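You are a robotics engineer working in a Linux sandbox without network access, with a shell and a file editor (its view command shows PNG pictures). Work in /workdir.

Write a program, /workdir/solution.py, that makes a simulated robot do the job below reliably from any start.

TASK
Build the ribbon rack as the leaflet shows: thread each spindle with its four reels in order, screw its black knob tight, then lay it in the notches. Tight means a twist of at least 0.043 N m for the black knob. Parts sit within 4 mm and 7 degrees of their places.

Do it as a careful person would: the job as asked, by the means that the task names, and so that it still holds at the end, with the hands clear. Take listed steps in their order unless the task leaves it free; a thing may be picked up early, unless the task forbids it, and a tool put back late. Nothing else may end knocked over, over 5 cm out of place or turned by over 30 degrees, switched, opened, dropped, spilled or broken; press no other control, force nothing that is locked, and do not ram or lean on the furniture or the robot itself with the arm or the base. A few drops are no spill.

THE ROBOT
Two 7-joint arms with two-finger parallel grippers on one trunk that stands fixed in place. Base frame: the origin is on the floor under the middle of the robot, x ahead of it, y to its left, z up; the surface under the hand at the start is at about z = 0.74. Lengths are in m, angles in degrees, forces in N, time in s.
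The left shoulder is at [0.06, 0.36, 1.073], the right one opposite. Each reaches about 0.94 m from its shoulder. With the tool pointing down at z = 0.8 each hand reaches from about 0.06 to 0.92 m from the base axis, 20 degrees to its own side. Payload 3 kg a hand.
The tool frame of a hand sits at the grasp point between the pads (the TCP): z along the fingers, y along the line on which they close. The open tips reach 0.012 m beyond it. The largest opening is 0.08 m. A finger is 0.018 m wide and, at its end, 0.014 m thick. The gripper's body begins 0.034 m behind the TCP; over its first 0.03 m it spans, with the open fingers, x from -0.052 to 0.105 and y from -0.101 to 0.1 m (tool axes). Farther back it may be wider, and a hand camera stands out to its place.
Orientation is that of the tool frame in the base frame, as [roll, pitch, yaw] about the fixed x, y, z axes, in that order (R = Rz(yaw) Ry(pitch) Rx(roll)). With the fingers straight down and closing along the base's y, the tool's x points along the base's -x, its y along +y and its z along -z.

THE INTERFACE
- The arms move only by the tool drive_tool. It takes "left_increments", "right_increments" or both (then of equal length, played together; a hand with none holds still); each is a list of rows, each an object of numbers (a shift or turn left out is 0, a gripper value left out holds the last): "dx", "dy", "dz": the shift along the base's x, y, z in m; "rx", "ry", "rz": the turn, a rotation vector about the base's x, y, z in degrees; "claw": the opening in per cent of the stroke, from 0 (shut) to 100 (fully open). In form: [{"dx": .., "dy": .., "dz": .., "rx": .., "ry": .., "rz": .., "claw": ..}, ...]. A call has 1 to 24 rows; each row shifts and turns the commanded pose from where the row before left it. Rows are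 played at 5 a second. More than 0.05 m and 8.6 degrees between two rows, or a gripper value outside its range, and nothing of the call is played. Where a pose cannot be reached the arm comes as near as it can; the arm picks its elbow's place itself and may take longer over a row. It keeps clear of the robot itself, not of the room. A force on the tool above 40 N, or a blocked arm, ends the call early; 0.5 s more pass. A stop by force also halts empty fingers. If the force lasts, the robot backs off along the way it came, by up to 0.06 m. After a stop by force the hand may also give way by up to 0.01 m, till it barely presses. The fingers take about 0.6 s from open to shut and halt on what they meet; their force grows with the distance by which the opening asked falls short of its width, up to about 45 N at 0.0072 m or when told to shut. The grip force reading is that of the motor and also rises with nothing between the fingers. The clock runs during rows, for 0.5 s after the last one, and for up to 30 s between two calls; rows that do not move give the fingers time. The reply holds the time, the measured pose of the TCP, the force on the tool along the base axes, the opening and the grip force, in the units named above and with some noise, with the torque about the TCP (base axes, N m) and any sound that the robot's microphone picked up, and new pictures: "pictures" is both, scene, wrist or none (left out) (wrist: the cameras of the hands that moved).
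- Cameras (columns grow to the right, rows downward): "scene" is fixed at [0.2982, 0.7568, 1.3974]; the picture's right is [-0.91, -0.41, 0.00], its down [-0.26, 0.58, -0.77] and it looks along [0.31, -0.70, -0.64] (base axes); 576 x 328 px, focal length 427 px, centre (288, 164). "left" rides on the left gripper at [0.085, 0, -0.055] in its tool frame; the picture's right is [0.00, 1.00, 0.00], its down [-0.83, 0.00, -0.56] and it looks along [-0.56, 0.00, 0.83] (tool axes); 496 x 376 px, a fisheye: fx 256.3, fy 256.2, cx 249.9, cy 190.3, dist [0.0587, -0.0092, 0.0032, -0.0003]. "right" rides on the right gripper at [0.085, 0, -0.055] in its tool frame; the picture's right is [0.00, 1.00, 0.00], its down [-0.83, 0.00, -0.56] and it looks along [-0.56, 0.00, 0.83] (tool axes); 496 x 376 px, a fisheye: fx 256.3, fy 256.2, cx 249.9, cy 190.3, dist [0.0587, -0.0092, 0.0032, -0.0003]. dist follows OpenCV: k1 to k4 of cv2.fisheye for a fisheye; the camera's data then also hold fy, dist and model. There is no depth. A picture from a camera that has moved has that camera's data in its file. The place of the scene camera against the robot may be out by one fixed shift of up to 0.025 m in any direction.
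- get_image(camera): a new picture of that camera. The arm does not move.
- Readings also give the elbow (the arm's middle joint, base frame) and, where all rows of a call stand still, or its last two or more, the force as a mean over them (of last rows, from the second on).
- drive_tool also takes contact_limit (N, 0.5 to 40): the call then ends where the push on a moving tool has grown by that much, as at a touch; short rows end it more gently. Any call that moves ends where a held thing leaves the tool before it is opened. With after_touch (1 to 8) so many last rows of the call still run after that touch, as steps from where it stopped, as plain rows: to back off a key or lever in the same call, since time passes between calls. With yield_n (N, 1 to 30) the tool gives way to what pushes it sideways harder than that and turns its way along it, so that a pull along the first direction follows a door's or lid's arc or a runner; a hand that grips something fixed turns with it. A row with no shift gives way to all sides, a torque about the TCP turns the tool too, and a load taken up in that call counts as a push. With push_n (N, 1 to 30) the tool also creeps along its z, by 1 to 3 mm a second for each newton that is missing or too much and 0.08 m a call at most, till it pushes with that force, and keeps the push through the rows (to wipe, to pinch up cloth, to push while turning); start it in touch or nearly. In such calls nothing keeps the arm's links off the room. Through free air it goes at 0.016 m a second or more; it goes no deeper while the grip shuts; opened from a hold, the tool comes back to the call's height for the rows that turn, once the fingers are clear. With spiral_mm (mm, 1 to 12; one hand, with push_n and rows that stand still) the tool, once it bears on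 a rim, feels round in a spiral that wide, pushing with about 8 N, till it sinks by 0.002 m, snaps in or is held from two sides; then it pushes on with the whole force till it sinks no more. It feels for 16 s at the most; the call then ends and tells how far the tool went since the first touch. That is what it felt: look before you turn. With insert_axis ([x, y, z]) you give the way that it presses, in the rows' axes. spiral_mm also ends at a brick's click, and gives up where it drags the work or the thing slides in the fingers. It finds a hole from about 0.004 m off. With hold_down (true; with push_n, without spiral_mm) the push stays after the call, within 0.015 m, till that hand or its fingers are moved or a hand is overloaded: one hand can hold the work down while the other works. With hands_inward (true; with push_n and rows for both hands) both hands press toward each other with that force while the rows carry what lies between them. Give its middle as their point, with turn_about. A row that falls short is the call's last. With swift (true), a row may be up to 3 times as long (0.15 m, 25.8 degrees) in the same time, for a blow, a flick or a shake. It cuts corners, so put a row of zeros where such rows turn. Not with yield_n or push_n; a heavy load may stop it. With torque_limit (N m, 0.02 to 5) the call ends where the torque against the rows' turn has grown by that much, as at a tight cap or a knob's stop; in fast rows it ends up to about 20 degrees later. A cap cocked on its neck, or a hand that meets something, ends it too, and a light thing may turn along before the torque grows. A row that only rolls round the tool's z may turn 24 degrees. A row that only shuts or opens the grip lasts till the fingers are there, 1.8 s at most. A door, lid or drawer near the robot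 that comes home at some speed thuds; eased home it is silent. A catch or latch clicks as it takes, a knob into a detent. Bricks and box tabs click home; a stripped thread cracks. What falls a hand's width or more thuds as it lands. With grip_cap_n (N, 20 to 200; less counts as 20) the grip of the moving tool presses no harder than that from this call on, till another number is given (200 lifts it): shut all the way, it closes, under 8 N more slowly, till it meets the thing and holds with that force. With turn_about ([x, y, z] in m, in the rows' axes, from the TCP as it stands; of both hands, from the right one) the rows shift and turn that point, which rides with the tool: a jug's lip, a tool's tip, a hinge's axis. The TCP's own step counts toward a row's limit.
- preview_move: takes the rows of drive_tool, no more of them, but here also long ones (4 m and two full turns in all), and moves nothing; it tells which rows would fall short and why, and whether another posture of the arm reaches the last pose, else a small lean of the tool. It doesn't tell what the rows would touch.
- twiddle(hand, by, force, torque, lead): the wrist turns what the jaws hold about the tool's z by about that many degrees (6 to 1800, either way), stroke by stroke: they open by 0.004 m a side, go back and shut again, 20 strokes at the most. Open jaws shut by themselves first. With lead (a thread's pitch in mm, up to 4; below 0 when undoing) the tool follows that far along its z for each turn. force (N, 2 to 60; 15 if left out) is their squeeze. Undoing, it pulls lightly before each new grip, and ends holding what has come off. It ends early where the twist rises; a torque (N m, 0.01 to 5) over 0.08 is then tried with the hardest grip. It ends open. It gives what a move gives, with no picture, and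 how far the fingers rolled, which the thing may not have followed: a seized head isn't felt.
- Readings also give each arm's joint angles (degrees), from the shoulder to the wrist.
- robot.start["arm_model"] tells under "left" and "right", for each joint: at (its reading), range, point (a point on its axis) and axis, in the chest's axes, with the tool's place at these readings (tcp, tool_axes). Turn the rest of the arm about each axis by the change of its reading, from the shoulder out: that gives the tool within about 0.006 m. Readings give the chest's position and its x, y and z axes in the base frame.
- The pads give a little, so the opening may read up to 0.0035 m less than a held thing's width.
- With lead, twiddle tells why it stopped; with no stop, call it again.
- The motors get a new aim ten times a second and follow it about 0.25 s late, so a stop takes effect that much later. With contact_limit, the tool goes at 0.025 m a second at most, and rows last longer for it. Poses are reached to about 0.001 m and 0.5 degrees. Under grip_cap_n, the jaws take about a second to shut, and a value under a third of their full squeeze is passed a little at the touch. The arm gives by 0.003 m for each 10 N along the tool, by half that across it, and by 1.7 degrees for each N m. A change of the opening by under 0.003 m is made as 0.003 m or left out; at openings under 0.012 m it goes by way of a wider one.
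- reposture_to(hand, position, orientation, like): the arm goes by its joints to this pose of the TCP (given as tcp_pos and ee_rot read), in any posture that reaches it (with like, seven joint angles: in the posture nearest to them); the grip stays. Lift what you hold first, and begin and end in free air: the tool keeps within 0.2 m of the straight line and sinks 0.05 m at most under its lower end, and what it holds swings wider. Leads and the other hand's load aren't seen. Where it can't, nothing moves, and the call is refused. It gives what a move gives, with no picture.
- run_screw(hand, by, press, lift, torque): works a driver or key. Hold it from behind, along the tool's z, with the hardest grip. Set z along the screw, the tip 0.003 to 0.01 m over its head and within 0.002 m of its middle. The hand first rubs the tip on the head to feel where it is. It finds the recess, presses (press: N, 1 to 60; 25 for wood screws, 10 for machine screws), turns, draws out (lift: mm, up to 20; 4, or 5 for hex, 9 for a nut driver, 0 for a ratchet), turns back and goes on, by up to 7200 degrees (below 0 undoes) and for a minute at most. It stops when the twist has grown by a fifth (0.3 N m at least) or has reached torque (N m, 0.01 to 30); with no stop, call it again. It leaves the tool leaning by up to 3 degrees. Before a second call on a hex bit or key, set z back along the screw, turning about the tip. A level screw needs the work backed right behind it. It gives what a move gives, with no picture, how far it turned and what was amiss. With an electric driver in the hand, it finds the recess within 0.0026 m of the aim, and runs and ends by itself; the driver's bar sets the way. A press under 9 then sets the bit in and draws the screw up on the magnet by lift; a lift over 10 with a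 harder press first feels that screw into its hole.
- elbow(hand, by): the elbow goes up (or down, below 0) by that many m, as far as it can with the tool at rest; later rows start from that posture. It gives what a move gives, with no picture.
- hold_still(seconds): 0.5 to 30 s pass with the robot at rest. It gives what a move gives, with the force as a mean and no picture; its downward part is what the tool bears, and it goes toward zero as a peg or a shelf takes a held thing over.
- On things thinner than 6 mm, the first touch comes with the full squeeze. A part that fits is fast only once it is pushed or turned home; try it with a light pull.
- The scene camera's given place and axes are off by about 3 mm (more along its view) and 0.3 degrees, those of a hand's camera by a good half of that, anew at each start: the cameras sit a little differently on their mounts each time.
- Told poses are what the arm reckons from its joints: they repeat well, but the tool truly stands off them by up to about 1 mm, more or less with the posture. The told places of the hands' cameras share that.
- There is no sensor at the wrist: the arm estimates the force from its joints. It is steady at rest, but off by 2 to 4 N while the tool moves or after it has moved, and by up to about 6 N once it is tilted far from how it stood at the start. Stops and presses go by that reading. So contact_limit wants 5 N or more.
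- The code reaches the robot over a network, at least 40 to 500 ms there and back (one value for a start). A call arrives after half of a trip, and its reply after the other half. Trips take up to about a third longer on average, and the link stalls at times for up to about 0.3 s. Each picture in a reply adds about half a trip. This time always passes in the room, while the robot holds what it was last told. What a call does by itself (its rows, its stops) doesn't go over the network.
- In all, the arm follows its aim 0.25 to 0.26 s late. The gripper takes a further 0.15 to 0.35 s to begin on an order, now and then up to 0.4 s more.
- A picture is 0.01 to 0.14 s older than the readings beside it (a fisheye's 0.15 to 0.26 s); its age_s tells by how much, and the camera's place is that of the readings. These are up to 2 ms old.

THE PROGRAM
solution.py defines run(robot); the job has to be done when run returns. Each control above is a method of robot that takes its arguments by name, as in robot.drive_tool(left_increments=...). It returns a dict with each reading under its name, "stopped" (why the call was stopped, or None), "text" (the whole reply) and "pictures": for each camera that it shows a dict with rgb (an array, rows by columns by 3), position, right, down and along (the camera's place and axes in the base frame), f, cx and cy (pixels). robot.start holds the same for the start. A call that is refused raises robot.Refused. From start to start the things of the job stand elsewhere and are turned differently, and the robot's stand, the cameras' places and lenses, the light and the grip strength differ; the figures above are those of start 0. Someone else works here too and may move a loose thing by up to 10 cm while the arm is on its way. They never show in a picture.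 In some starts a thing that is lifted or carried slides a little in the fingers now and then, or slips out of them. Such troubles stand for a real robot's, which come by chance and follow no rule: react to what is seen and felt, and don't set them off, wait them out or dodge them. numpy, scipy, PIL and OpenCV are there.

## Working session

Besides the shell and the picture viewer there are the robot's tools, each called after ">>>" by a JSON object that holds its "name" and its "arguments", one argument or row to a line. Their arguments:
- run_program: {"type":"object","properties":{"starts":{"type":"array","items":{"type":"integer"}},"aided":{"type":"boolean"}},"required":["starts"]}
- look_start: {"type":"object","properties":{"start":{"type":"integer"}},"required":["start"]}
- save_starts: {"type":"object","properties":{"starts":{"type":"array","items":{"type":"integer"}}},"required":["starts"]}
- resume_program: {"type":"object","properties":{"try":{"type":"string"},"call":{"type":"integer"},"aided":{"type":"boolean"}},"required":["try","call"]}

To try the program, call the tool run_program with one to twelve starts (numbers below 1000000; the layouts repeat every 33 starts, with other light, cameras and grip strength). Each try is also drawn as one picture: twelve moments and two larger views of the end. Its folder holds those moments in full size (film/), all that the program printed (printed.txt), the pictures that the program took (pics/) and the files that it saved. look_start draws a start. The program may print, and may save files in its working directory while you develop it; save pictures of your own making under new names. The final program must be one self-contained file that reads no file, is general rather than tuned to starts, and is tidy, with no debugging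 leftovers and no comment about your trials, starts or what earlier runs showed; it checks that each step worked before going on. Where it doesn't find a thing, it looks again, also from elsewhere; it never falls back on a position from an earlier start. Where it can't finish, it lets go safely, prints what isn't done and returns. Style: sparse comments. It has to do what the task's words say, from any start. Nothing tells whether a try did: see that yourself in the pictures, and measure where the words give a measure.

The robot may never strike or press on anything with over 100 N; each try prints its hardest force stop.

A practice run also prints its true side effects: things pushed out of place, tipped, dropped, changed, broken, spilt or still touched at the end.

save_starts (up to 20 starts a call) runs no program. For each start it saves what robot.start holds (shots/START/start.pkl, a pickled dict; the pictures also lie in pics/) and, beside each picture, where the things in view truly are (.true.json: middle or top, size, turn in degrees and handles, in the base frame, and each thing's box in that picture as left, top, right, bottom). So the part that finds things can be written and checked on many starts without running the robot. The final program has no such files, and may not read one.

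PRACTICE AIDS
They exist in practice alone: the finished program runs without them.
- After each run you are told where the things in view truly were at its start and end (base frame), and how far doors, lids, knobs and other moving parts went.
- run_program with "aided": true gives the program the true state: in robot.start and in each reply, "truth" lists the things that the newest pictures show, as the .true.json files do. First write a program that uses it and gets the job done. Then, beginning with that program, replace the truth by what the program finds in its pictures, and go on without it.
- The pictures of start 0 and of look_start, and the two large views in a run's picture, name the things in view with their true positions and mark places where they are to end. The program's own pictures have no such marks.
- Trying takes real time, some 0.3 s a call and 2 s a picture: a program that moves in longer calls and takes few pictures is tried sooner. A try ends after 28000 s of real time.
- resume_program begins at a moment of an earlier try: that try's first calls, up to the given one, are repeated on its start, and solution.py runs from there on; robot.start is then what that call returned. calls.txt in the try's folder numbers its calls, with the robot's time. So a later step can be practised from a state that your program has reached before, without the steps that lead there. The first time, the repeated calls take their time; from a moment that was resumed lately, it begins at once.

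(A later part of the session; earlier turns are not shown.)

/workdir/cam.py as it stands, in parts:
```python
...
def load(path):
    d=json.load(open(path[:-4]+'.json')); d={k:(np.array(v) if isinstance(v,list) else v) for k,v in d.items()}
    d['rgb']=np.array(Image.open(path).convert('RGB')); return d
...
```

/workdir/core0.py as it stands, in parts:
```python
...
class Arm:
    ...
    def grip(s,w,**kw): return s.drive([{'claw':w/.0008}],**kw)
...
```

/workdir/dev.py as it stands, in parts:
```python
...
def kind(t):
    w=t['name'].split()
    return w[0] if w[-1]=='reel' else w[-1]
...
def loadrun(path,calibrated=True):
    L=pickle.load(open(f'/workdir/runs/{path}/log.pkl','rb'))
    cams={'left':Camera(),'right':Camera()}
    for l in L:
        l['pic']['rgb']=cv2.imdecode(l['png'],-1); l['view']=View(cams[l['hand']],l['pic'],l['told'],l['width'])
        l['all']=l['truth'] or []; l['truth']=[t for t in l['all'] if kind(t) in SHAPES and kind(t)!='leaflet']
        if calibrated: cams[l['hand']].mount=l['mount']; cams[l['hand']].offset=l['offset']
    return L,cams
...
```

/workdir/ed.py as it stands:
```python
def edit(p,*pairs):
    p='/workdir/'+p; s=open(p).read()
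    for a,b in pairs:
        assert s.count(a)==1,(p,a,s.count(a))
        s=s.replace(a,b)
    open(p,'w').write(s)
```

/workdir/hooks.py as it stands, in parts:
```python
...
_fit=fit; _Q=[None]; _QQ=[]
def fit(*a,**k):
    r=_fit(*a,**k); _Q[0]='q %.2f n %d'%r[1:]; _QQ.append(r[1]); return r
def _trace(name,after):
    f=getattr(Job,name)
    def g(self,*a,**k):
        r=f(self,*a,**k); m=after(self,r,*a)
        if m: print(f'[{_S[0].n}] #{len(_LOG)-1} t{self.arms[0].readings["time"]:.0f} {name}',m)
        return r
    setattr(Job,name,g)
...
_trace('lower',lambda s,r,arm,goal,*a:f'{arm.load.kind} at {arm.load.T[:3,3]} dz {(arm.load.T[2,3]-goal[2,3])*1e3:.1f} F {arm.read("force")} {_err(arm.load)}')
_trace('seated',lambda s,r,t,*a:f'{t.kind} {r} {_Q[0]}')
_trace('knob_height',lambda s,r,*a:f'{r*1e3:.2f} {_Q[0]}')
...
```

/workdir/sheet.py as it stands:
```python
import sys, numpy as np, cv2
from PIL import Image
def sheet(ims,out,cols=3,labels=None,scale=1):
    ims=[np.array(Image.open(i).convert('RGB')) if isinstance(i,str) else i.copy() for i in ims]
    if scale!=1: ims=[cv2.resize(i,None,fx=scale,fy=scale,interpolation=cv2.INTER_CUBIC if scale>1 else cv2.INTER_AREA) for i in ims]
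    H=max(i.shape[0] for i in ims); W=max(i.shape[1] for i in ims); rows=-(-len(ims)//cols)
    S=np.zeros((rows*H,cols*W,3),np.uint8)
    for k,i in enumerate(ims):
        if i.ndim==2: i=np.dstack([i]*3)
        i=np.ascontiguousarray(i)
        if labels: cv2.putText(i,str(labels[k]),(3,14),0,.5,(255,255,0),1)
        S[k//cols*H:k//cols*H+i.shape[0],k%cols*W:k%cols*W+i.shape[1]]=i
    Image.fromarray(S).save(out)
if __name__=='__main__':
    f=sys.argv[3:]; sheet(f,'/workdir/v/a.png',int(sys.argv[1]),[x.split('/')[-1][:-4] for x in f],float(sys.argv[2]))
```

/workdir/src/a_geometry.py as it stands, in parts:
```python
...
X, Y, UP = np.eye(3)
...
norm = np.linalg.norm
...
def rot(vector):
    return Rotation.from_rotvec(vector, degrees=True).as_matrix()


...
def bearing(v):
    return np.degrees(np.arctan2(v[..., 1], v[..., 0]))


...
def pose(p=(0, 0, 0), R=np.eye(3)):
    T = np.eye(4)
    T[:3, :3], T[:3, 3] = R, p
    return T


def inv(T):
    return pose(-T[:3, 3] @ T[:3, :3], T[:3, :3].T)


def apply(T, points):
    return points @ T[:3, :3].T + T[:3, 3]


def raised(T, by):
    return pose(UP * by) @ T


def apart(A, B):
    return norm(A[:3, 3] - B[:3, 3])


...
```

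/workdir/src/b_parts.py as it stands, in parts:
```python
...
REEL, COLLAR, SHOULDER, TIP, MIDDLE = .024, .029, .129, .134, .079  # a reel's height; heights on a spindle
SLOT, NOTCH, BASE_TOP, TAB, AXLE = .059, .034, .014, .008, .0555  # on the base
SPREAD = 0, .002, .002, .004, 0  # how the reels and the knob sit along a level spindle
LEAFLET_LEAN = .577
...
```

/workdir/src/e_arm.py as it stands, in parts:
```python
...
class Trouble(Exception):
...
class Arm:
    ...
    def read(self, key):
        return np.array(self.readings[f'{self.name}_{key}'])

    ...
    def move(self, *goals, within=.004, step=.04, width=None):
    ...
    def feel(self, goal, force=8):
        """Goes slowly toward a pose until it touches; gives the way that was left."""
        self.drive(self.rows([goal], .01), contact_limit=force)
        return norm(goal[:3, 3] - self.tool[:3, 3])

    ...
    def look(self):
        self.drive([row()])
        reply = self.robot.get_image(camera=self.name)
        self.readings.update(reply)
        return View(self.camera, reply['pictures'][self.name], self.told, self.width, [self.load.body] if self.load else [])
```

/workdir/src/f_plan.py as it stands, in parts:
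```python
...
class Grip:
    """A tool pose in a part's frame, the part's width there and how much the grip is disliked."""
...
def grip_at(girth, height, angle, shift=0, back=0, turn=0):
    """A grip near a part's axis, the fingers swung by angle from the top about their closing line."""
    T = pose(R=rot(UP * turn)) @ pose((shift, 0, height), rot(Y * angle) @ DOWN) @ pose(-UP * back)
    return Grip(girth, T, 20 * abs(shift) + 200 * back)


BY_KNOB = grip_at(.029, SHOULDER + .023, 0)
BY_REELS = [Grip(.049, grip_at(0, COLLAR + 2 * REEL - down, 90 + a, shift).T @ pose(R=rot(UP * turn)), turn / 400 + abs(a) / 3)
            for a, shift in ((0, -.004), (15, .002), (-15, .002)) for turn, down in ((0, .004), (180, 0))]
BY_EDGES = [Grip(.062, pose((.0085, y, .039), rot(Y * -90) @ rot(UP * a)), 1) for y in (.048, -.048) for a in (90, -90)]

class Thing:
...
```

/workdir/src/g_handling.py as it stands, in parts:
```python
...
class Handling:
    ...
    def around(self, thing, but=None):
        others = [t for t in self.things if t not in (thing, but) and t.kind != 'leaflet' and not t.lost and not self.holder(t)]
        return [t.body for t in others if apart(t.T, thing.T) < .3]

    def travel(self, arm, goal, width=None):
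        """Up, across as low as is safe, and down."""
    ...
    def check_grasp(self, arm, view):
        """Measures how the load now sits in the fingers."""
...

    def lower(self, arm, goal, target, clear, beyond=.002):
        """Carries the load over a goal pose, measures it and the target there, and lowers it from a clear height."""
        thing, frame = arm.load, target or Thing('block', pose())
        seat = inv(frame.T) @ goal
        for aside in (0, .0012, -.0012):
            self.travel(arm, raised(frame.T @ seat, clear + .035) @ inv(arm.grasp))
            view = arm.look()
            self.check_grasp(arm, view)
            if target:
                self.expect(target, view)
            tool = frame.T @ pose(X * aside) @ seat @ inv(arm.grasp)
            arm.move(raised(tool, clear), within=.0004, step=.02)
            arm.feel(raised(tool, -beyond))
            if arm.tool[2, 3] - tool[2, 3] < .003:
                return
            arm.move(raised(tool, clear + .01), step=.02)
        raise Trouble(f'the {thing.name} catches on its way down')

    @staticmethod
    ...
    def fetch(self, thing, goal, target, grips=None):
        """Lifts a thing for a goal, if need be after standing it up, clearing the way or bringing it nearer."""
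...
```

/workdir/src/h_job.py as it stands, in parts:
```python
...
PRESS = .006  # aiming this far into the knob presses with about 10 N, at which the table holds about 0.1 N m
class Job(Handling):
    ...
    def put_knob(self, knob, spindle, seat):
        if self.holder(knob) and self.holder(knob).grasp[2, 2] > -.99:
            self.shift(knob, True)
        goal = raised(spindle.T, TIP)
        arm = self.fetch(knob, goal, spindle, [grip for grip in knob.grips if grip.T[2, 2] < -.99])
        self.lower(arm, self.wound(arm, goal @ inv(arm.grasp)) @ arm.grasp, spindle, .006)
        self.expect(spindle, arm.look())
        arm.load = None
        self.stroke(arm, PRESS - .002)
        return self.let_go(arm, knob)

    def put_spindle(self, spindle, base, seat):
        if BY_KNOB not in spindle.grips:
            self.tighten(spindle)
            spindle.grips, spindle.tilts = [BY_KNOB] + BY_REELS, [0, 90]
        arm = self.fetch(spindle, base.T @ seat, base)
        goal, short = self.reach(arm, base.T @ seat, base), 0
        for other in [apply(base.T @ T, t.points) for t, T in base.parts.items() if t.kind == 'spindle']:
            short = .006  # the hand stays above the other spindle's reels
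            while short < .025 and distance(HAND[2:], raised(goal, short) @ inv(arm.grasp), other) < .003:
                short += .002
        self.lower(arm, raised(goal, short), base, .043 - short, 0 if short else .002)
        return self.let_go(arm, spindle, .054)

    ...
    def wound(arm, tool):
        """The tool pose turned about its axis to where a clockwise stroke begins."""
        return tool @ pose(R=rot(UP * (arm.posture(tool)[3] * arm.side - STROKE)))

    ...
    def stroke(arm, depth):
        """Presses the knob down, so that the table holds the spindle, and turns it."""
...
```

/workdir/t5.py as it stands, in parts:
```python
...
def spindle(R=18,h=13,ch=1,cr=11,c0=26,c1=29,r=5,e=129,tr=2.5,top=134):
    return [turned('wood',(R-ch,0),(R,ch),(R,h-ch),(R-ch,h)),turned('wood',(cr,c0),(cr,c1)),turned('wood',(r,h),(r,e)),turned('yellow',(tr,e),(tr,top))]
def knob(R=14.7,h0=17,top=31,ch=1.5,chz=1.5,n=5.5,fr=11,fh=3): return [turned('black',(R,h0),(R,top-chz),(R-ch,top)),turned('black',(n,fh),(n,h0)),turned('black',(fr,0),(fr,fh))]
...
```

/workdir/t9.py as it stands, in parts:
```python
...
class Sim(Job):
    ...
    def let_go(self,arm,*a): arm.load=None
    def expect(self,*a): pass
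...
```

```bash
cd /workdir; grep -n -E "pick spindle|hand_over|lower spindle|grasp spindle|Trouble|heard" runs/024_start10/printed.txt | head -40 | cut -c1-220; echo; grep -h -E "lower spindle" runs/024_*/printed.txt | cut -c1-200
```

```text
14:    #22 g/pick spindle q 0.89 n 142 moved [-0.1  0.4  0. ] err [-1.1 -0.1 -0. ]
15:[108] #23 t160 pick spindle left lean 10 cost 0.0 w 0.01
16:    #24 grasp spindle q 0.86 moved [-0.1 -0.1  0.4] [ 0.1  0.5 -0.1] err [-0.7 -0.5 -0. ]
17:[114] #24 t168 lower spindle at [ 0.7002 -0.0607  0.7397] dz -0.3 F [-0.2  0.1  2.5] err [ 0.3 -0.5 -0.3]
22:    #28 g/lower spindle q 0.86 n 102 moved [-0.2  0.2  0. ] err [-0.3  0.6 -0. ]
28:    #33 g/lower spindle q 0.83 n 150 moved [ 0.2 -0.6  0. ] err [ 0.4 -0.6 -0. ]
35:    #38 g/lower spindle q 0.85 n 201 moved [-0.2 -0.9  0. ] err [-0.4 -0.5 -0. ]
39:Trouble: the right arm fell short.
49:    #58 g/lower spindle q 0.81 n 202 moved [-0.6  0.1  0. ] err [-0.7 -0.1 -0. ]
56:    #63 g/lower spindle q 0.82 n 240 moved [ 0.3 -0.2  0. ] err [-0.5 -0.1 -0. ]
88:    #75 g/pick spindle q 0.84 n 266 moved [-0.1  0.3  0. ] err [-1.6 -0.3 -0. ]
89:[431] #76 t670 pick spindle right lean 0 cost 0.0 w 0.0289
90:    #77 grasp spindle q 0.80 moved [ 1.8 -0.6 -0.3] [ 0.2  0.5 -0. ] err [-0.9 -2.5 -1. ]
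92:[449] #78 t703 hand_over done
93:    #79 grasp spindle q 0.62 moved [2.9 0.4 3.2] [ 0.  -0.4  0.1] err [-0.1 -0.8 -0.5]
95:[458] #79 t716 lower spindle at [0.6344 0.2674 0.7932] dz -2.3 F [-0.4 -0.7  0.2] err [-0.4 -0.4 -2.4]
97:    #81 g/pick spindle q 0.93 n 125 moved [-0.   0.2  0. ] err [-0.7  0.3 -0. ]
98:[471] #82 t731 pick spindle left lean 0 cost 0.0 w 0.01
99:    #83 grasp spindle q 0.92 moved [-0.4 -0.   0.9] [ 0.   0.4 -0. ] err [ 0.2 -0.2 -1. ]
100:[479] #83 t741 lower spindle at [ 0.6198 -0.0504  0.7391] dz -0.9 F [ 0.5 -0.2  0.6] err [ 0.  -0.3 -0.9]
105:    #87 g/lower spindle q 0.91 n 122 moved [-0.8 -0.4  0. ] err [-0.8 -0.8 -0. ]
112:    #92 g/lower spindle q 0.88 n 156 moved [0.3 0.5 0. ] err [-0.7 -0.3 -0. ]
118:    #97 g/lower spindle q 0.84 n 175 moved [0.4 0.2 0. ] err [-0.7 -0.5 -0. ]
124:    #102 g/lower spindle q 0.65 n 204 moved [1.  1.9 0. ] err [-0.2  0.5 -0. ]
130:    #107 g/lower spindle q 0.70 n 238 moved [0.5 0.2 0. ] err [ 0.1 -0.2 -0. ]
163:    #119 g/pick spindle q 0.88 n 268 moved [-0.1  0.2  0. ] err [-1.6  0.  -0. ]
164:[722] #120 t1124 pick spindle right lean 0 cost 0.0 w 0.0289
165:    #121 grasp spindle q 0.82 moved [ 1.8 -0.4 -0.4] [0.1 0.4 0. ] err [-1.4 -2.7 -1.5]
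167:[738] #122 t1154 hand_over done
168:    #123 grasp spindle q 0.68 moved [2.6 0.  3.6] [ 0.  -0.5 -0. ] err [-0.2 -0.6 -1.2]
170:[747] #123 t1167 lower spindle at [0.7023 0.2726 0.8018] dz 0.3 F [ 2.3  0.  -0.5] err [ 0.2 -0.1 -1.3]
172:Trouble: the back spindle is not in its place.
182:Trouble: the back spindle is not to be found.
195:    #153 g/pick spindle q 0.61 n 471 moved [ 1.6 -0.9  0. ] err [0.7 0.2 1.1]
196:[893] #154 t1409 pick spindle left lean 0 cost 0.5 w 0.0491
197:    #155 grasp spindle q 0.70 moved [-1.1 -1.3  2.4] [-0.  -0.5 -0.5] err [-0.  -0.8 -1.1]
199:[901] #155 t1423 lower spindle at [0.703  0.2726 0.8012] dz -0.3 F [ 1.4 -0.4 -2.4] err [ 0.1 -0.2 -0.9]

[114] #24 t168 lower spindle at [ 0.7002 -0.0607  0.7397] dz -0.3 F [-0.2  0.1  2.5] err [ 0.3 -0.5 -0.3]
    #28 g/lower spindle q 0.86 n 102 moved [-0.2  0.2  0. ] err [-0.3  0.6 -0. ]
    #33 g/lower spindle q 0.83 n 150 moved [ 0.2 -0.6  0. ] err [ 0.4 -0.6 -0. ]
    #38 g/lower spindle q 0.85 n 201 moved [-0.2 -0.9  0. ] err [-0.4 -0.5 -0. ]
    #58 g/lower spindle q 0.81 n 202 moved [-0.6  0.1  0. ] err [-0.7 -0.1 -0. ]
    #63 g/lower spindle q 0.82 n 240 moved [ 0.3 -0.2  0. ] err [-0.5 -0.1 -0. ]
[458] #79 t716 lower spindle at [0.6344 0.2674 0.7932] dz -2.3 F [-0.4 -0.7  0.2] err [-0.4 -0.4 -2.4]
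[479] #83 t741 lower spindle at [ 0.6198 -0.0504  0.7391] dz -0.9 F [ 0.5 -0.2  0.6] err [ 0.  -0.3 -0.9]
    #87 g/lower spindle q 0.91 n 122 moved [-0.8 -0.4  0. ] err [-0.8 -0.8 -0. ]
    #92 g/lower spindle q 0.88 n 156 moved [0.3 0.5 0. ] err [-0.7 -0.3 -0. ]
    #97 g/lower spindle q 0.84 n 175 moved [0.4 0.2 0. ] err [-0.7 -0.5 -0. ]
    #102 g/lower spindle q 0.65 n 204 moved [1.  1.9 0. ] err [-0.2  0.5 -0. ]
    #107 g/lower spindle q 0.70 n 238 moved [0.5 0.2 0. ] err [ 0.1 -0.2 -0. ]
[747] #123 t1167 lower spindle at [0.7023 0.2726 0.8018] dz 0.3 F [ 2.3  0.  -0.5] err [ 0.2 -0.1 -1.3]
[901] #155 t1423 lower spindle at [0.703  0.2726 0.8012] dz -0.3 F [ 1.4 -0.4 -2.4] err [ 0.1 -0.2 -0.9]
[120] #24 t212 lower spindle at [0.6603 0.0295 0.74  ] dz -0.0 F [-0.4 -0.3  4.9] err [-0.7  0.5 -0. ]
    #28 g/lower spindle q 0.90 n 102 moved [-0.2  0.1  0. ] err [-0.8  0.9 -0. ]
    #33 g/lower spindle q 0.82 n 135 moved [ 1.  -1.1  0. ] err [ 0.3 -0.2 -0. ]
    #38 g/lower spindle q 0.83 n 173 moved [ 0.6 -0.4  0. ] err [-0.1 -0.5 -0. ]
    #43 g/lower spindle q 0.84 n 222 moved [-0.1  0.6  0. ] err [-0.4  0.2 -0. ]
    #48 g/lower spindle q 0.80 n 240 moved [1.7 1.2 0. ] err [ 1.   1.3 -0. ]
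[121] #24 t191 lower spindle at [ 0.6104 -0.1803  0.7401] dz 0.1 F [-1.   0.9  3.4] err [ 0.2 -0.5  0.1]
    #28 g/lower spindle q 0.91 n 122 moved [0.2 0.4 0. ] err [ 0.3  0.  -0. ]
    #33 g/lower spindle q 0.84 n 151 moved [-0.2  0.5  0. ] err [ 0.   0.4 -0. ]
    #38 g/lower spindle q 0.79 n 169 moved [0.8 0.9 0. ] err [ 0.6  0.8 -0. ]
    #43 g/lower spindle q 0.81 n 201 moved [-0.7  0.   0. ] err [-0.4  0.4 -0. ]
    #48 g/lower spindle q 0.86 n 241 moved [0.3 0.  0. ] err [ 0.  0. -0.]
[380] #63 t630 lower spindle at [0.6427 0.1475 0.7942] dz -1.3 F [1.6 1.9 2.2] err [-0.3 -0.2 -2.2]
[401] #67 t659 lower spindle at [ 0.58   -0.18    0.7395] dz -0.5 F [-0.5  0.8  1.9] err [ 0.  -0.3 -0.5]
    #71 g/lower spindle q 0.89 n 102 moved [-0.3 -0.   0. ] err [-0.3 -0.4 -0. ]
    #91 g/lower spindle q 0.84 n 151 moved [0.2 0.9 0. ] err [ 0.4  0.4 -0. ]
    #96 g/lower spindle q 0.82 n 170 moved [0.7 0.2 0. ] err [-0.3 -0.3 -0. ]
    #101 g/lower spindle q 0.70 n 202 moved [1.4 0.6 0. ] err [ 0.4  0.2 -0. ]
    #106 g/lower spindle q 0.85 n 243 moved [ 0.7 -0.3  0. ] err [ 0.3 -0.8 -0. ]
[871] #152 t1461 lower spindle at [0.711  0.1403 0.8019] dz 0.4 F [-0.9  0.  -1.6] err [-0.2 -0.4 -1.1]
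[113] #24 t213 lower spindle at [ 0.5804 -0.0501  0.7403] dz 0.3 F [-1.   1.5  4.9] err [ 0.1 -0.3  0.3]
    #28 g/lower spindle q 0.86 n 104 moved [ 0.  -0.3  0. ] err [ 0.1 -0.8 -0. ]
    #33 g/lower spindle q 0.84 n 137 moved [-0.1  0.6  0. ] err [-0.3 -0.3 -0. ]
    #38 g/lower spindle q 0.83 n 200 moved [0.8 1.  0. ] err [ 0.2 -0.2 -0. ]
    #43 g/lower spindle q 0.62 n 90 moved [ 0.  -1.2  0. ] err [ 0.3 -1.4 -0. ]
    #48 g/lower spindle q 0.85 n 242 moved [-0.  -0.1  0. ] err [-0.1 -1.  -0. ]
[378] #64 t739 lower spindle at [0.6305 0.1808 0.7936] dz -1.9 F [-1.1 -0.7  0.8] err [ 0.   0.  -2.3]
[402] #68 t776 lower spindle at [ 0.6206 -0.0799  0.7398] dz -0.2 F [-0.7 -1.4  4.7] err [ 0.7 -0.5 -0.2]
    #72 g/lower spindle q 0.85 n 105 moved [ 0.2 -0.3  0. ] err [-0.1 -0.5 -0. ]
    #77 g/lower spindle q 0.86 n 156 moved [-0.3 -0.4  0. ] err [-0.6 -1.1 -0. ]
    #82 g/lower spindle q 0.80 n 199 moved [0.4 0.9 0. ] err [-0.  -0.3 -0. ]
    #87 g/lower spindle q 0.74 n 202 moved [0.9 0.6 0. ] err [ 0.3 -0.2 -0. ]
    #92 g/lower spindle q 0.86 n 240 moved [0.2 0.5 0. ] err [-0.1 -0.  -0. ]
[655] #107 t1259 lower spindle at [0.6941 0.2047 0.8021] dz 0.6 F [-2.2 -0.4  1. ] err [-0.5 -1.1 -0.9]
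[119] #24 t225 lower spindle at [ 0.5495 -0.2297  0.7397] dz -0.3 F [ 0.9 -0.9  2.4] err [ 0.5  0.1 -0.3]
    #28 g/lower spindle q 0.89 n 99 moved [0.2 0.3 0. ] err [ 0.5  0.6 -0. ]
    #33 g/lower spindle q 0.82 n 152 moved [-0.7  0.3  0. ] err [-0.1  0.8 -0. ]
    #38 g/lower spindle q 0.77 n 198 moved [0.2 1.2 0. ] err [-0.5  1.  -0. ]
    #43 g/lower spindle q 0.78 n 199 moved [ 0.7 -0.4  0. ] err [-0.1  0.8 -0. ]
    #48 g/lower spindle q 0.79 n 241 moved [1.  0.2 0. ] err [ 0.5  0.8 -0. ]
[374] #63 t725 lower spindle at [0.6232 0.1038 0.7944] dz -1.1 F [-0.8 -1.4  0.3] err [ 0.9 -0.2 -1.6]
    #67 g/lower spindle q 0.91 n 121 moved [-0.3 -0.1  0. ] err [-0.7  0.1 -0. ]
    #72 g/lower spindle q 0.83 n 154 moved [-0.   0.9  0. ] err [-0.7  1.  -0. ]
    #77 g/lower spindle q 0.88 n 171 moved [ 0.3 -0.3  0. ] err [-0.6 -0.1 -0. ]
    #82 g/lower spindle q 0.72 n 99 moved [ 0.8 -0.1  0. ] err [ 0.3 -0.1 -0. ]
    #87 g/lower spindle q 0.87 n 237 moved [-0.7  0.3  0. ] err [-0.  0. -0.]
[641] #103 t1272 lower spindle at [0.6902 0.1034 0.8021] dz 0.6 F [-1.1 -0.2  0.2] err [ 0.5  0.4 -0.2]
[115] #24 t216 lower spindle at [ 0.6007 -0.15    0.7394] dz -0.6 F [ 1.1 -1.1 -1. ] err [-0.5 -1.1 -0.6]
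    #28 g/lower spindle q 0.90 n 102 moved [-0.2  0.   0. ] err [-0.5 -1.4 -0. ]
    #33 g/lower spindle q 0.81 n 130 moved [1.1 0.3 0. ] err [ 0.6 -1.  -0. ]
    #38 g/lower spindle q 0.78 n 173 moved [1.2 0.3 0. ] err [ 0.6 -1.  -0. ]
    #43 g/lower spindle q 0.86 n 199 moved [-1.   0.1  0. ] err [-0.5 -1.5 -0. ]
    #48 g/lower spindle q 0.84 n 245 moved [0.4 1.1 0. ] err [-0.  -0.5 -0. ]
[367] #63 t700 lower spindle at [0.6913 0.0692 0.7936] dz -1.9 F [-0.2 -0.2  1.7] err [-0.3 -1.3 -2.1]
[389] #67 t734 lower spindle at [0.5902 0.1704 0.7395] dz -0.5 F [ 0.  -0.9  3.7] err [ 0.3 -1.1 -0.5]
    #71 g/lower spindle q 0.90 n 96 moved [-0.2  0.6  0. ] err [-0.1  0.4 -0. ]
    #76 g/lower spindle q 0.83 n 148 moved [1.  0.1 0. ] err [ 0.9 -0.2 -0. ]
    #96 g/lower spindle q 0.82 n 195 moved [-0.1 -0.7  0. ] err [ 0.2 -1.3 -0. ]
    #101 g/lower spindle q 0.82 n 201 moved [0.2 0.6 0. ] err [ 0.  -0.7 -0. ]
    #106 g/lower spindle q 0.80 n 244 moved [-0.5  1.8  0. ] err [-0.5  0.2 -0. ]
[710] #121 t1360 lower spindle at [0.7591 0.0782 0.801 ] dz -0.5 F [ 0.2 -0.4  0.9] err [ 0.6 -1.2 -1.6]
    #24 g/lower spindle q 0.90 n 103 moved [-0.1  0.1  0. ] err [-0.3 -0.2 -0. ]
    #29 g/lower spindle q 0.88 n 149 moved [ 0.2 -0.7  0. ] err [ 0.2 -0.9 -0. ]
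    #34 g/lower spindle q 0.89 n 207 moved [-0.1  0.4  0. ] err [-0.3 -0.8 -0. ]
    #39 g/lower spindle q 0.76 n 196 moved [1.2 0.9 0. ] err [ 0.6  0.  -0. ]
    #44 g/lower spindle q 0.83 n 237 moved [0.3 0.8 0. ] err [ 0.3 -0.3 -0. ]
[351] #59 t550 lower spindle at [0.7009 0.0256 0.7936] dz -1.9 F [-2.3 -1.1  1.8] err [ 0.8 -0.6 -2. ]
[374] #63 t578 lower spindle at [0.5896 0.1698 0.7397] dz -0.3 F [-1.4 -1.4  4. ] err [ 0.4 -1.2 -0.3]
    #67 g/lower spindle q 0.89 n 100 moved [ 0.7 -0.4  0. ] err [ 0.9 -1.1 -0. ]
    #72 g/lower spindle q 0.84 n 154 moved [0.3 2.1 0. ] err [ 1.1  1.1 -0. ]
    #77 g/lower spindle q 0.76 n 172 moved [-0.1  0.4  0. ] err [ 0.8  0.1 -0. ]
    #82 g/lower spindle q 0.87 n 247 moved [-0.1 -1.1  0. ] err [ 0.8 -1.6 -0. ]
    #87 g/lower spindle q 0.83 n 238 moved [1.1 0.9 0. ] err [ 1.8 -0.2 -0. ]
[633] #103 t989 lower spindle at [0.6881 0.0919 0.8014] dz -0.1 F [-1.4 -1.6 -2.1] err [ 0.8 -0.8 -0.7]
[118] #24 t224 lower spindle at [ 0.7303 -0.0004  0.7403] dz 0.3 F [-0.6  1.2  4.2] err [ 0.3 -0.4  0.3]
    #44 g/lower spindle q 0.92 n 101 moved [-0.4 -0.3  0. ] err [ 0.5 -0.3 -0. ]
    #49 g/lower spindle q 0.82 n 150 moved [0.6 1.  0. ] err [ 0.9  0.7 -0. ]
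    #54 g/lower spindle q 0.86 n 172 moved [0.4 0.3 0. ] err [-0.5  0.3 -0. ]
    #75 g/lower spindle q 0.82 n 161 moved [-0.3 -0.1  0. ] err [-0.5 -0.2 -0. ]
    #80 g/lower spindle q 0.89 n 245 moved [-0.6  1.4  0. ] err [-0.7  0.3 -0. ]
[525] #95 t1029 lower spindle at [0.6478 0.2684 0.7947] dz -0.8 F [0.5 0.2 1.5] err [ 0.4 -0.6 -1.4]
[548] #99 t1067 lower spindle at [0.7306 0.0003 0.7403] dz 0.3 F [-0.1  0.8  3.6] err [ 0.7 -0.3  0.3]
    #103 g/lower spindle q 0.91 n 105 moved [0.2 0.4 0. ] err [ 0.4 -0.3 -0. ]
    #108 g/lower spindle q 0.87 n 196 moved [0.  0.4 0. ] err [ 0.6 -0.2 -0. ]
    #113 g/lower spindle q 0.87 n 168 moved [-0.4 -0.6  0. ] err [-0.  -0.5 -0. ]
    #118 g/lower spindle q 0.89 n 198 moved [0.2 0.3 0. ] err [-0.3 -0.6 -0. ]
    #123 g/lower spindle q 0.72 n 242 moved [0.7 2.1 0. ] err [ 0.2  1.2 -0. ]
[826] #139 t1616 lower spindle at [0.7146 0.2684 0.8015] dz -0.0 F [-0.3 -0.7 -0.7] err [ 0.6 -0.6 -0.7]
[125] #25 t175 lower spindle at [ 0.6403 -0.1501  0.7389] dz -1.1 F [2.5 1.5 3.9] err [ 1.  -0.  -1.1]
    #29 g/lower spindle q 0.90 n 104 moved [-0.1  0.3  0. ] err [ 0.9  1.1 -0. ]
    #34 g/lower spindle q 0.86 n 154 moved [-0.6 -0.8  0. ] err [ 0.4  0.1 -0. ]
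    #39 g/lower spindle q 0.76 n 174 moved [0.8 1.  0. ] err [ 0.7  0.9 -0. ]
    #44 g/lower spindle q 0.84 n 202 moved [ 0.2 -0.3  0. ] err [ 0.2  0.1 -0. ]
    #49 g/lower spindle q 0.78 n 237 moved [0.4 0.7 0. ] err [ 0.2  0.5 -0. ]
[396] #65 t593 lower spindle at [0.6549 0.1886 0.7942] dz -1.3 F [ 2.4  0.9 -0.4] err [ 0.3 -0.3 -1.6]
[111] #24 t204 lower spindle at [ 0.5205 -0.1204  0.7404] dz 0.4 F [-2.5  3.6  7.7] err [0.5 0.5 0.4]
    #28 g/lower spindle q 0.90 n 102 moved [0.1 0.  0. ] err [ 0.3  0.7 -0. ]
    #33 g/lower spindle q 0.80 n 150 moved [1.  0.1 0. ] err [ 1.1  0.7 -0. ]
    #38 g/lower spindle q 0.87 n 168 moved [0.1 0.1 0. ] err [ 0.2  0.5 -0. ]
    #43 g/lower spindle q 0.60 n 82 moved [1.2 0.  0. ] err [ 1.   0.3 -0. ]
    #48 g/lower spindle q 0.82 n 238 moved [0.5 0.5 0. ] err [ 1.3  0.7 -0. ]
[371] #63 t682 lower spindle at [0.6461 0.07   0.794 ] dz -1.5 F [-0.4  1.1  3.4] err [-0.1  0.  -1.9]
[394] #67 t714 lower spindle at [0.5695 0.2198 0.7402] dz 0.2 F [-1.1  3.   7.7] err [-0.3  0.   0.2]
    #71 g/lower spindle q 0.91 n 101 moved [ 0.5 -0.7  0. ] err [-0.4  0.3 -0. ]
    #76 g/lower spindle q 0.88 n 150 moved [-0.3  0.2  0. ] err [-0.7  0.3 -0. ]
    #81 g/lower spindle q 0.78 n 171 moved [ 0.5 -0.   0. ] err [-0.1  1.  -0. ]
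    #86 g/lower spindle q 0.86 n 199 moved [ 0.5 -0.2  0. ] err [ 0.3 -0.1 -0. ]
    #95 g/lower spindle q 0.86 n 238 moved [-0.2  0.2  0. ] err [-0.1  0.3 -0. ]
[659] #110 t1192 lower spindle at [0.7129 0.0701 0.8015] dz 0.0 F [0.8 1.9 4.5] err [-0.1  0.1 -0.5]
[118] #24 t178 lower spindle at [0.6203 0.1494 0.7392] dz -0.8 F [ 1.2 -0.9  0.8] err [ 0.3 -0.6 -0.8]
    #28 g/lower spindle q 0.92 n 104 moved [-0.5 -0.1  0. ] err [ 0.4 -0.4 -0. ]
    #33 g/lower spindle q 0.84 n 156 moved [-0.1  1.3  0. ] err [ 0.1  0.9 -0. ]
    #38 g/lower spindle q 0.83 n 143 moved [ 0.6 -1.3  0. ] err [ 0.9  0.1 -0. ]
    #43 g/lower spindle q 0.85 n 201 moved [-0.5 -0.6  0. ] err [ 0.1  0.2 -0. ]
    #52 g/lower spindle q 0.84 n 242 moved [0.3 0.6 0. ] err [ 0.2  0.5 -0. ]
[411] #68 t670 lower spindle at [0.7222 0.0146 0.7941] dz -1.4 F [-0.5  0.8  0.4] err [ 0.3  0.1 -1.5]
[437] #72 t706 lower spindle at [0.5997 0.1699 0.7397] dz -0.3 F [ 0.8 -0.8  1.4] err [ 0.9  0.  -0.3]
    #76 g/lower spindle q 0.88 n 101 moved [-0.2  0.1  0. ] err [ 0.4 -0.  -0. ]
    #81 g/lower spindle q 0.84 n 157 moved [-0.  -0.3  0. ] err [ 0.5 -0.1 -0. ]
    #86 g/lower spindle q 0.82 n 172 moved [0.8 1.4 0. ] err [-0.4  0.9 -0. ]
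    #91 g/lower spindle q 0.87 n 200 moved [-0.2 -0.5  0. ] err [-0.8 -1.1 -0. ]
    #96 g/lower spindle q 0.70 n 234 moved [0.7 1.2 0. ] err [-0.1 -0.1 -0. ]
[682] #111 t1113 lower spindle at [ 0.7171 -0.054   0.8024] dz 0.9 F [-0.5  0.8 -0.4] err [-0.7 -0.2 -0.1]
[126] #24 t228 lower spindle at [ 0.6099 -0.1505  0.7395] dz -0.5 F [-0.5  1.6  3.9] err [ 0.1  0.5 -0.5]
    #28 g/lower spindle q 0.90 n 103 moved [ 0.2 -0.5  0. ] err [ 0.   0.4 -0. ]
    #33 g/lower spindle q 0.89 n 150 moved [-0.5 -1.   0. ] err [ 0.6 -0.4 -0. ]
    #38 g/lower spindle q 0.81 n 173 moved [ 0.5 -0.8  0. ] err [ 0.9  0.1 -0. ]
    #43 g/lower spindle q 0.80 n 227 moved [0.5 0.1 0. ] err [ 0.8  0.4 -0. ]
    #48 g/lower spindle q 0.83 n 241 moved [ 0.2 -1.1  0. ] err [ 0.7 -0.6 -0. ]
[387] #63 t740 lower spindle at [0.6648 0.1128 0.7938] dz -1.7 F [ 1.1 -1.6 -0.3] err [-0.5 -0.5 -2.1]
[411] #67 t780 lower spindle at [0.6402 0.0101 0.7395] dz -0.5 F [ 0.  -1.2  3.8] err [ 0.3  0.8 -0.5]
    #87 g/lower spindle q 0.92 n 103 moved [-0.1 -0.2  0. ] err [ 0.1 -0.3 -0. ]
    #112 g/lower spindle q 0.86 n 152 moved [0.1 0.3 0. ] err [-0.1  0.7 -0. ]
    #117 g/lower spindle q 0.82 n 175 moved [0.2 1.  0. ] err [ 0.1  0.9 -0. ]
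    #122 g/lower spindle q 0.88 n 221 moved [ 0.2 -0.   0. ] err [-0.  -0.3 -0. ]
    #127 g/lower spindle q 0.79 n 246 moved [-0.1  0.7  0. ] err [-0.1  0.3 -0. ]
[833] #142 t1605 lower spindle at [0.6013 0.1362 0.8014] dz -0.1 F [ 0.4  0.6 -1.2] err [-0.7 -0.8 -0.7]
```

```bash
cd /workdir; cat > t13.py <<'E'
from dev import *
for path,ns in (('024_start21',(64,65,66,67,68)),('024_start10',(122,123,124,125)),('024_start10',(78,79)),('024_start16',(62,63))):
    L,_=loadrun(path)
    for n in ns:
        l=L[n]; print(path,n,l['tag'],l['width'])
        for t in l['all']:
            p=apply(inv(l['told']),np.array(t['centre']))
            if norm(p)<.08 and kind(t) not in('base','cheek'): print('   ',t['name'],(p*1e3).round(1),t.get('tilt'))
L,_=loadrun('024_start21')
a=cv2.resize(np.uint8(L[67]['view'].rgb)[200:376,80:480],None,fx=3,fy=3,interpolation=cv2.INTER_CUBIC)
b=cv2.resize(np.uint8(L[5]['view'].rgb)[200:376,80:480],None,fx=3,fy=3,interpolation=cv2.INTER_CUBIC)
cv2.imwrite('v/a.png',np.vstack([a,b])[...,::-1])
E
python3 t13.py
```

```text
024_start21 64 lift/g/hand_over 0.0695
    red ribbon reel [36.1  0.6 61.4] 44
    orange ribbon reel [12.1  0.7 61.3] 44
    yellow ribbon reel [-11.9   0.9  61.2] 44
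    green ribbon reel [-35.3   0.1  60.4] 44
    wooden spindle [10.7  0.8 61.3] 44
024_start21 65 put_spindle/g/lower 0.0486
    red ribbon reel [37.1 -0.4 -0.4] 88
    orange ribbon reel [13.1  0.  -1.3] 88
    yellow ribbon reel [-13.9  -0.4  -3.1] 89
    green ribbon reel [-37.9   0.   -2. ] 88
    wooden spindle [12.1  0.1 -1.3] 88
    black knob [-64.9  -0.5  -3.9] 88
024_start21 66 put_spindle/let_go 0.0538
    red ribbon reel [36.4  2.  -1.2] 89
    orange ribbon reel [12.4  2.3 -2.9] 89
    yellow ribbon reel [-13.5   2.6  -4.7] 91
    green ribbon reel [-38.6   1.9  -4.4] 89
    wooden spindle [11.4  2.3 -3. ] 89
    black knob [-65.5   2.2  -7.2] 89
024_start21 67 survey 0.0796
    red ribbon reel [36.5 14.8 -0.4] 87
    orange ribbon reel [12.5 14.8 -2.3] 87
    yellow ribbon reel [-13.5  15.8  -4.3] 89
    green ribbon reel [-38.5  15.8  -4.2] 87
    wooden spindle [11.5 14.8 -2.3] 87
    black knob [-65.5  15.8  -7.1] 87
024_start21 68 survey 0.0796
    red ribbon reel [36.9 14.8 -0.7] 87
    orange ribbon reel [12.9 14.7 -1.6] 87
    yellow ribbon reel [-13.1  15.7  -4.6] 89
    green ribbon reel [-38.1  15.6  -4.6] 87
    wooden spindle [10.9 14.7 -2.6] 87
    black knob [-66.1  15.6  -6.5] 87
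024_start10 122 lift/g/hand_over 0.0699
    wooden spindle [12.1  2.1 58.4] 44
    teal ribbon reel [37.6  1.1 59.4] 45
    blue ribbon reel [12.8  1.1 59.1] 45
    purple ribbon reel [-11.2   1.   59.4] 45
    pink ribbon reel [-35.3   2.   59.8] 45
024_start10 123 put_spindle/g/lower 0.0489
    wooden spindle [13.7  0.9 -2.5] 89
    teal ribbon reel [38.7  0.7 -1.6] 89
    blue ribbon reel [12.7  0.8 -3.5] 90
    purple ribbon reel [-11.4   1.1  -3.5] 90
    pink ribbon reel [-35.5   1.3  -2.4] 89
    black knob [-63.6   1.3  -3.3] 89
024_start10 124 put_spindle/let_go 0.0537
    wooden spindle [13.2 -2.  -3.5] 93
    teal ribbon reel [38.2 -1.8 -3.2] 93
    blue ribbon reel [12.2 -2.1 -3.5] 91
    purple ribbon reel [-12.   -1.1  -1.7] 93
    pink ribbon reel [-36.2  -0.2  -1. ] 93
    black knob [-64.3  -0.6  -0.3] 93
024_start10 125 survey 0.0799
    wooden spindle [ 11.4 -15.4  -2.3] 94
    teal ribbon reel [ 37.4 -15.3  -3.2] 94
    blue ribbon reel [ 11.4 -14.4  -3.3] 90
    purple ribbon reel [-13.6 -14.4  -0.4] 94
    pink ribbon reel [-37.6 -14.5   1.5] 94
    black knob [-65.6 -13.5   2.4] 94
024_start10 78 lift/g/hand_over 0.0694
    wooden spindle [12.3  2.1 59.4] 45
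    red ribbon reel [37.8  1.9 60.4] 45
    orange ribbon reel [13.7  2.1 60.8] 45
    yellow ribbon reel [-10.3   2.3  61.1] 45
    green ribbon reel [-33.6   2.5  60.7] 45
024_start10 79 put_spindle/g/lower 0.0491
    wooden spindle [14.1  0.6 -2.1] 90
    red ribbon reel [39.2  0.5 -1.2] 90
    orange ribbon reel [12.1  0.5 -3.1] 90
    yellow ribbon reel [-11.    0.8  -2.9] 90
    green ribbon reel [-35.1   1.   -0.8] 90
    black knob [-63.2   1.   -1.7] 90
024_start16 62 lift/g/hand_over 0.0293
    yellow ribbon reel [ 1.2 -0.  63.6] 45
    green ribbon reel [ 1.1 -0.1 39.5] 45
    black knob [ 0.4 -0.1  9.1] 45
024_start16 63 lift/g/hand_over 0.0699
    red ribbon reel [34.5 -0.2 61.1] 45
    orange ribbon reel [10.5 -0.1 61.3] 45
    yellow ribbon reel [-13.6   0.9  61.5] 45
    green ribbon reel [-37.6  -0.1  61.6] 45
    wooden spindle [ 9.1 -0.1 61.3] 45
```

View /workdir/v/a.png

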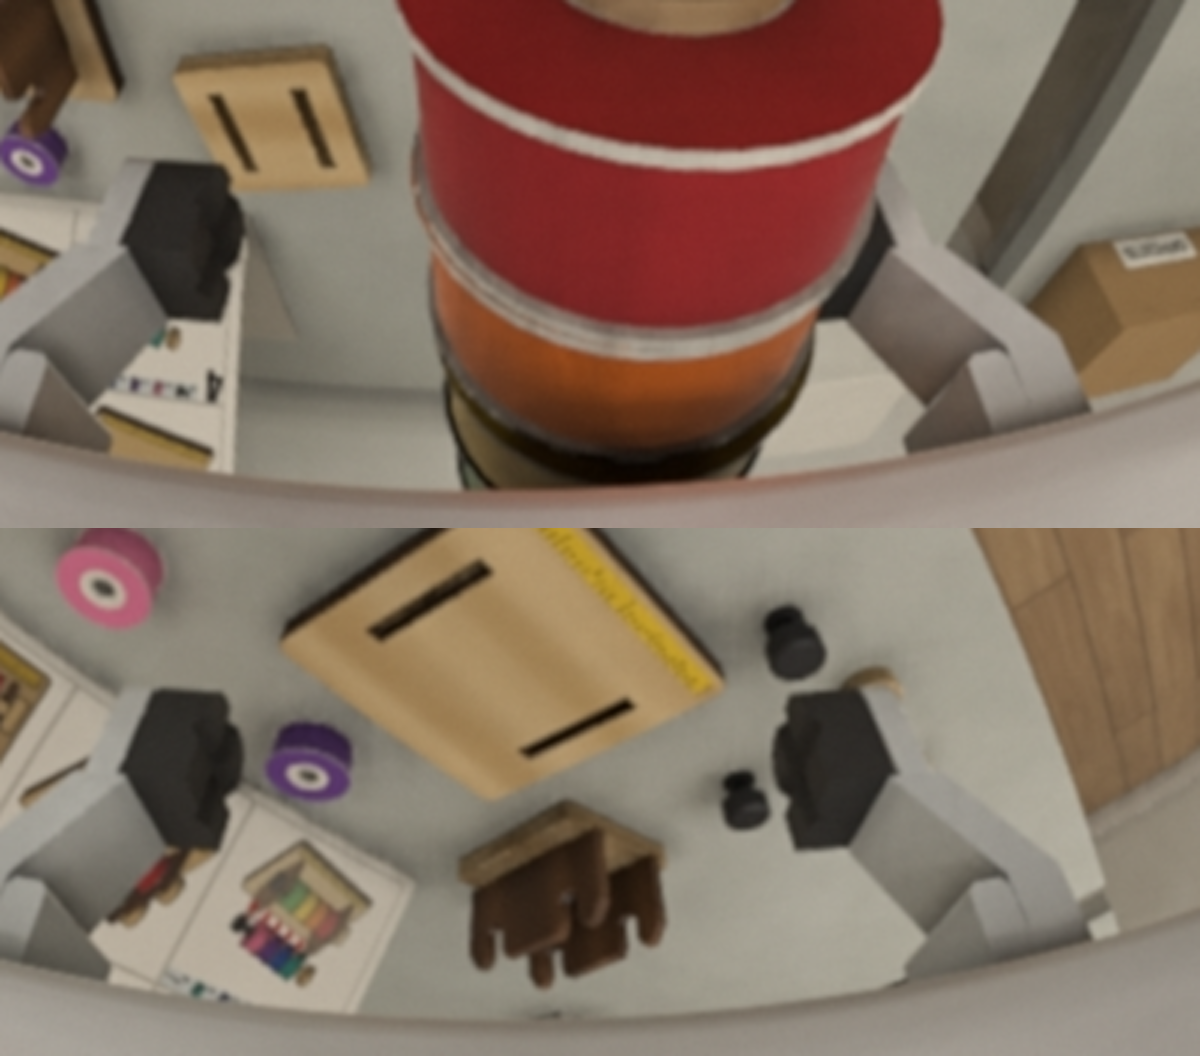

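```bash
cd /workdir
cp -r src src_024
python3 - <<'E'
from ed import edit
edit('src/f_plan.py',
("""BY_REELS = [Grip(.049, grip_at(0, COLLAR + 2 * REEL - down, 90 + a, shift).T @ pose(R=rot(UP * turn)), turn / 400 + abs(a) / 3)
            for a, shift in ((0, -.004), (15, .002), (-15, .002)) for turn, down in ((0, .004), (180, 0))]
""","""BY_REEL = [Grip(.049, grip_at(0, COLLAR + 1.5 * REEL, 90 + a, shift).T @ pose(R=rot(UP * turn)), turn / 400 + abs(a) / 3)
           for a, shift in ((0, -.002), (15, .002), (-15, .002)) for turn in (0, 180)]
"""))
edit('src/b_parts.py',("SPREAD = 0, .002, .002, .004, 0","SPREAD = 0, .003, .003, .003, 0"))
edit('src/g_handling.py',
('''    def lower(self, arm, goal, target, clear, beyond=.002):
        """Carries the load over a goal pose, measures it and the target there, and lowers it from a clear height."""
        thing, frame = arm.load, target or Thing('block', pose())
        seat = inv(frame.T) @ goal
        for aside in (0, .0012, -.0012):
            self.travel(arm, raised(frame.T @ seat, clear + .035) @ inv(arm.grasp))
            view = arm.look()
            self.check_grasp(arm, view)
            if target:
                self.expect(target, view)
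            tool = frame.T @ pose(X * aside) @ seat @ inv(arm.grasp)
            arm.move(raised(tool, clear), within=.0004, step=.02)
            arm.feel(raised(tool, -beyond))
            if arm.tool[2, 3] - tool[2, 3] < .003:
                return
            arm.move(raised(tool, clear + .01), step=.02)
        raise Trouble(f'the {thing.name} catches on its way down')
''','''    def hover(self, arm, over, target):
        """Carries the load to a pose over its target and measures both there."""
        self.travel(arm, over @ inv(arm.grasp))
        view = arm.look()
        self.check_grasp(arm, view)
        if target:
            self.expect(target, view)

    @staticmethod
    def descend(arm, goal, clear, beyond=.002):
        """Lowers the load gently from a clear height; if it does not get down, lifts it again."""
        tool = goal @ inv(arm.grasp)
        arm.move(raised(tool, clear), within=.0004, step=.02)
        arm.feel(raised(tool, -beyond))
        down = arm.tool[2, 3] - tool[2, 3] < .003
        if not down:
            arm.move(raised(tool, clear + .01), step=.02)
        return down

    def lower(self, arm, goal, target, clear, beyond=.002):
        frame = target or Thing('block', pose())
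        seat = inv(frame.T) @ goal
        for aside in (0, .0012, -.0012):
            self.hover(arm, raised(frame.T @ seat, clear + .035), target)
            if self.descend(arm, frame.T @ pose(X * aside) @ seat, clear, beyond):
                return
        raise Trouble(f'the {arm.load.name} catches on its way down')
'''))
edit('src/h_job.py',
('''        goal = raised(spindle.T, TIP)
        arm = self.fetch(knob, goal, spindle, [grip for grip in knob.grips if grip.T[2, 2] < -.99])
        self.lower(arm, self.wound(arm, goal @ inv(arm.grasp)) @ arm.grasp, spindle, .006)
        self.expect(spindle, arm.look())
        arm.load = None
        self.stroke(arm, PRESS - .002)
        return self.let_go(arm, knob)
''','''        arm = self.fetch(knob, raised(spindle.T, TIP), spindle, [grip for grip in knob.grips if grip.T[2, 2] < -.99])
        for aside in (0, .001, -.001):
            start = self.wound(arm, raised(spindle.T, TIP) @ inv(arm.grasp)) @ arm.grasp
            yaw, seen = bearing(start[:3, 0]), []
            for turn in (180, 0):  # from opposite sides the camera's errors cancel
                self.hover(arm, pose(apply(spindle.T, UP * (TIP + .04)), rot(UP * (yaw + turn))), spindle)
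                seen.append(spindle.T[:3, 3])
            spindle.T = pose(np.mean(seen, 0))
            if self.descend(arm, pose(apply(spindle.T, UP * TIP + arm.tool[:3, 0] * aside), rot(UP * yaw)), .006):
                self.stroke(arm, PRESS - .002)
                if self.caught(arm, spindle):
                    return self.let_go(arm, knob)
        raise Trouble(f'the {knob.name} does not take the thread')

    def caught(self, arm, spindle):
        """A light pull on the knob: tells whether the spindle comes up with it."""
        self.expect(spindle, arm.look())
        down, lifted = arm.tool, raised(spindle.T, .007)
        arm.move(raised(down, .007))
        T, quality, _ = fit(spindle.pieces, lifted, [arm.look()], (.003, .003, 0, 0, 0, 0), others=self.around(spindle))
        arm.feel(down)
        return quality > .4 and apart(T, lifted) < .002
'''),
("[BY_KNOB] + BY_REELS","[BY_KNOB] + BY_REEL"))
s=open('hooks.py').read()
s=s.replace("_trace('seated'","_trace('caught',lambda s,r,arm,t:f'{r} {_Q[0]} {_LT[0]} '+str([(x['name'][:5],x['centre']) for x in _R[0].get('truth') or [] if norm(np.array(x['centre'][:2])-t.T[:2,3])<.01 and 'reel' not in x['name']]))\n_trace('seated'")
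s=s.replace("r=_fit(*a,**k);","r=_fit(*a,**k); _LT[0]=((r[0][:3,3]-a[1][:3,3])*1e3).round(1);").replace("_QQ=[]","_QQ=[]; _LT=[0]")
open('hooks.py','w').write(s)
E
cat t9.py t9s.sh; grep -n "BY_REELS" *.py src/*.py | grep -v solution
```

```text
from dev import *
from truthlib import things, start
class R: pass
class Sim(Job):
    def take_stock(self): pass
    def tag(self,arm,thing,T,grip,but):
        y,l=yaw_and_lean(T[:3,:3]); gap=room(arm,T[None],grip.opening,self.obstacles(thing,but))[0]
        return arm.name[0].upper()+(f'/{norm(l):.0f}°' if norm(l)>1 else '')+(f'({gap*1e3:.0f})' if gap<.01 else '')+(f'[{grip.cost:.1f}]' if grip.cost>.01 else '')
    def pick(self,arm,thing,grip):
        self.log.append(thing.kind[:4]+self.tag(arm,thing,thing.T@grip.T,grip,None)); arm.load,arm.grasp,arm.grip=thing,inv(grip.T),grip
    def hand_over(self,giver,tool,grip):
        t=self.other(giver); t.load,t.grasp,t.grip=giver.load,inv(grip.T),grip; giver.load=None; self.log.append('pass')
    def lower(self,arm,goal,target,*a):
        arm.load.T=goal; g=self.tag(arm,arm.load,goal@inv(arm.grasp),arm.grip,target)
        if not target: self.log.append('>%.2f,%.2f'%tuple(goal[:2,3]))
        if len(g)>1 : self.log.append('@'+g)
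        if not np.isfinite(arm.strain(goal@inv(arm.grasp))): self.log.append('!!STRAIN')
    def let_go(self,arm,*a): arm.load=None
    def expect(self,*a): pass
    def see(self,*a): return True
    def stroke(self,*a): pass
    def tighten(self,sp): pass
    def inspect(self): pass
    def draw_back(self): raise KeyError('recover')
    def seated(self,*a): return True
Arm.look=lambda s:None
def make(s,rng):
    r=R(); r.start=start(s); J=Sim(r); J.log=[]
    TT=[t for t in things(s) if kind(t) in SHAPES and kind(t) not in('leaflet','block')]
    J.things=[Thing(kind(t),tpose(t)) for t in TT]
    if len(J.things)!=15: print(s,'only',len(J.things)); return None
    ck=J.all('cheek'); J.things.append(Thing('block',pose((ck[0].T[:3,3]+ck[1].T[:3,3])*FLAT/2+UP*TABLE,ck[0].T[:3,:3])))
    for _ in range(999):
        lf=Thing('leaflet',pose((.895+rng.uniform(-.015,.03),rng.uniform(-.07,.17),TABLE),rot(UP*rng.uniform(-13,13))))
        if cKDTree(lf.cloud*FLAT).query(J.obstacles()*FLAT)[0].min()>.012: break
    J.things.append(lf); return J
if __name__=='__main__':
    rng=np.random.default_rng(int(sys.argv[1]))
    for s in range(int(sys.argv[2]),33,2):
        J=make(s,rng); t0=time.time()
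        if not J: continue
        try: J.build()
        except KeyError as e: J.log.append('!!'+str(e))
        print(s,'%.0fs'%(time.time()-t0),' '.join(J.log),flush=True)
(timeout 570 python3 t9.py $1 0 > /tmp/a0.txt 2>&1 &  timeout 570 python3 t9.py $1 1 > /tmp/a1.txt 2>&1; wait); cat /tmp/a0.txt /tmp/a1.txt | sort -n | python3 -c "
import sys,re
for l in sys.stdin:
    w=l.split(); print(*w[:2],[w[i+1] for i in range(len(w)-1) if w[i]=='pass' and w[i+1][0]=='@'], [x for x in w if '!' in x or 'Trouble' in x], len([x for x in w if x[0]=='>']),end=' | ')"
```

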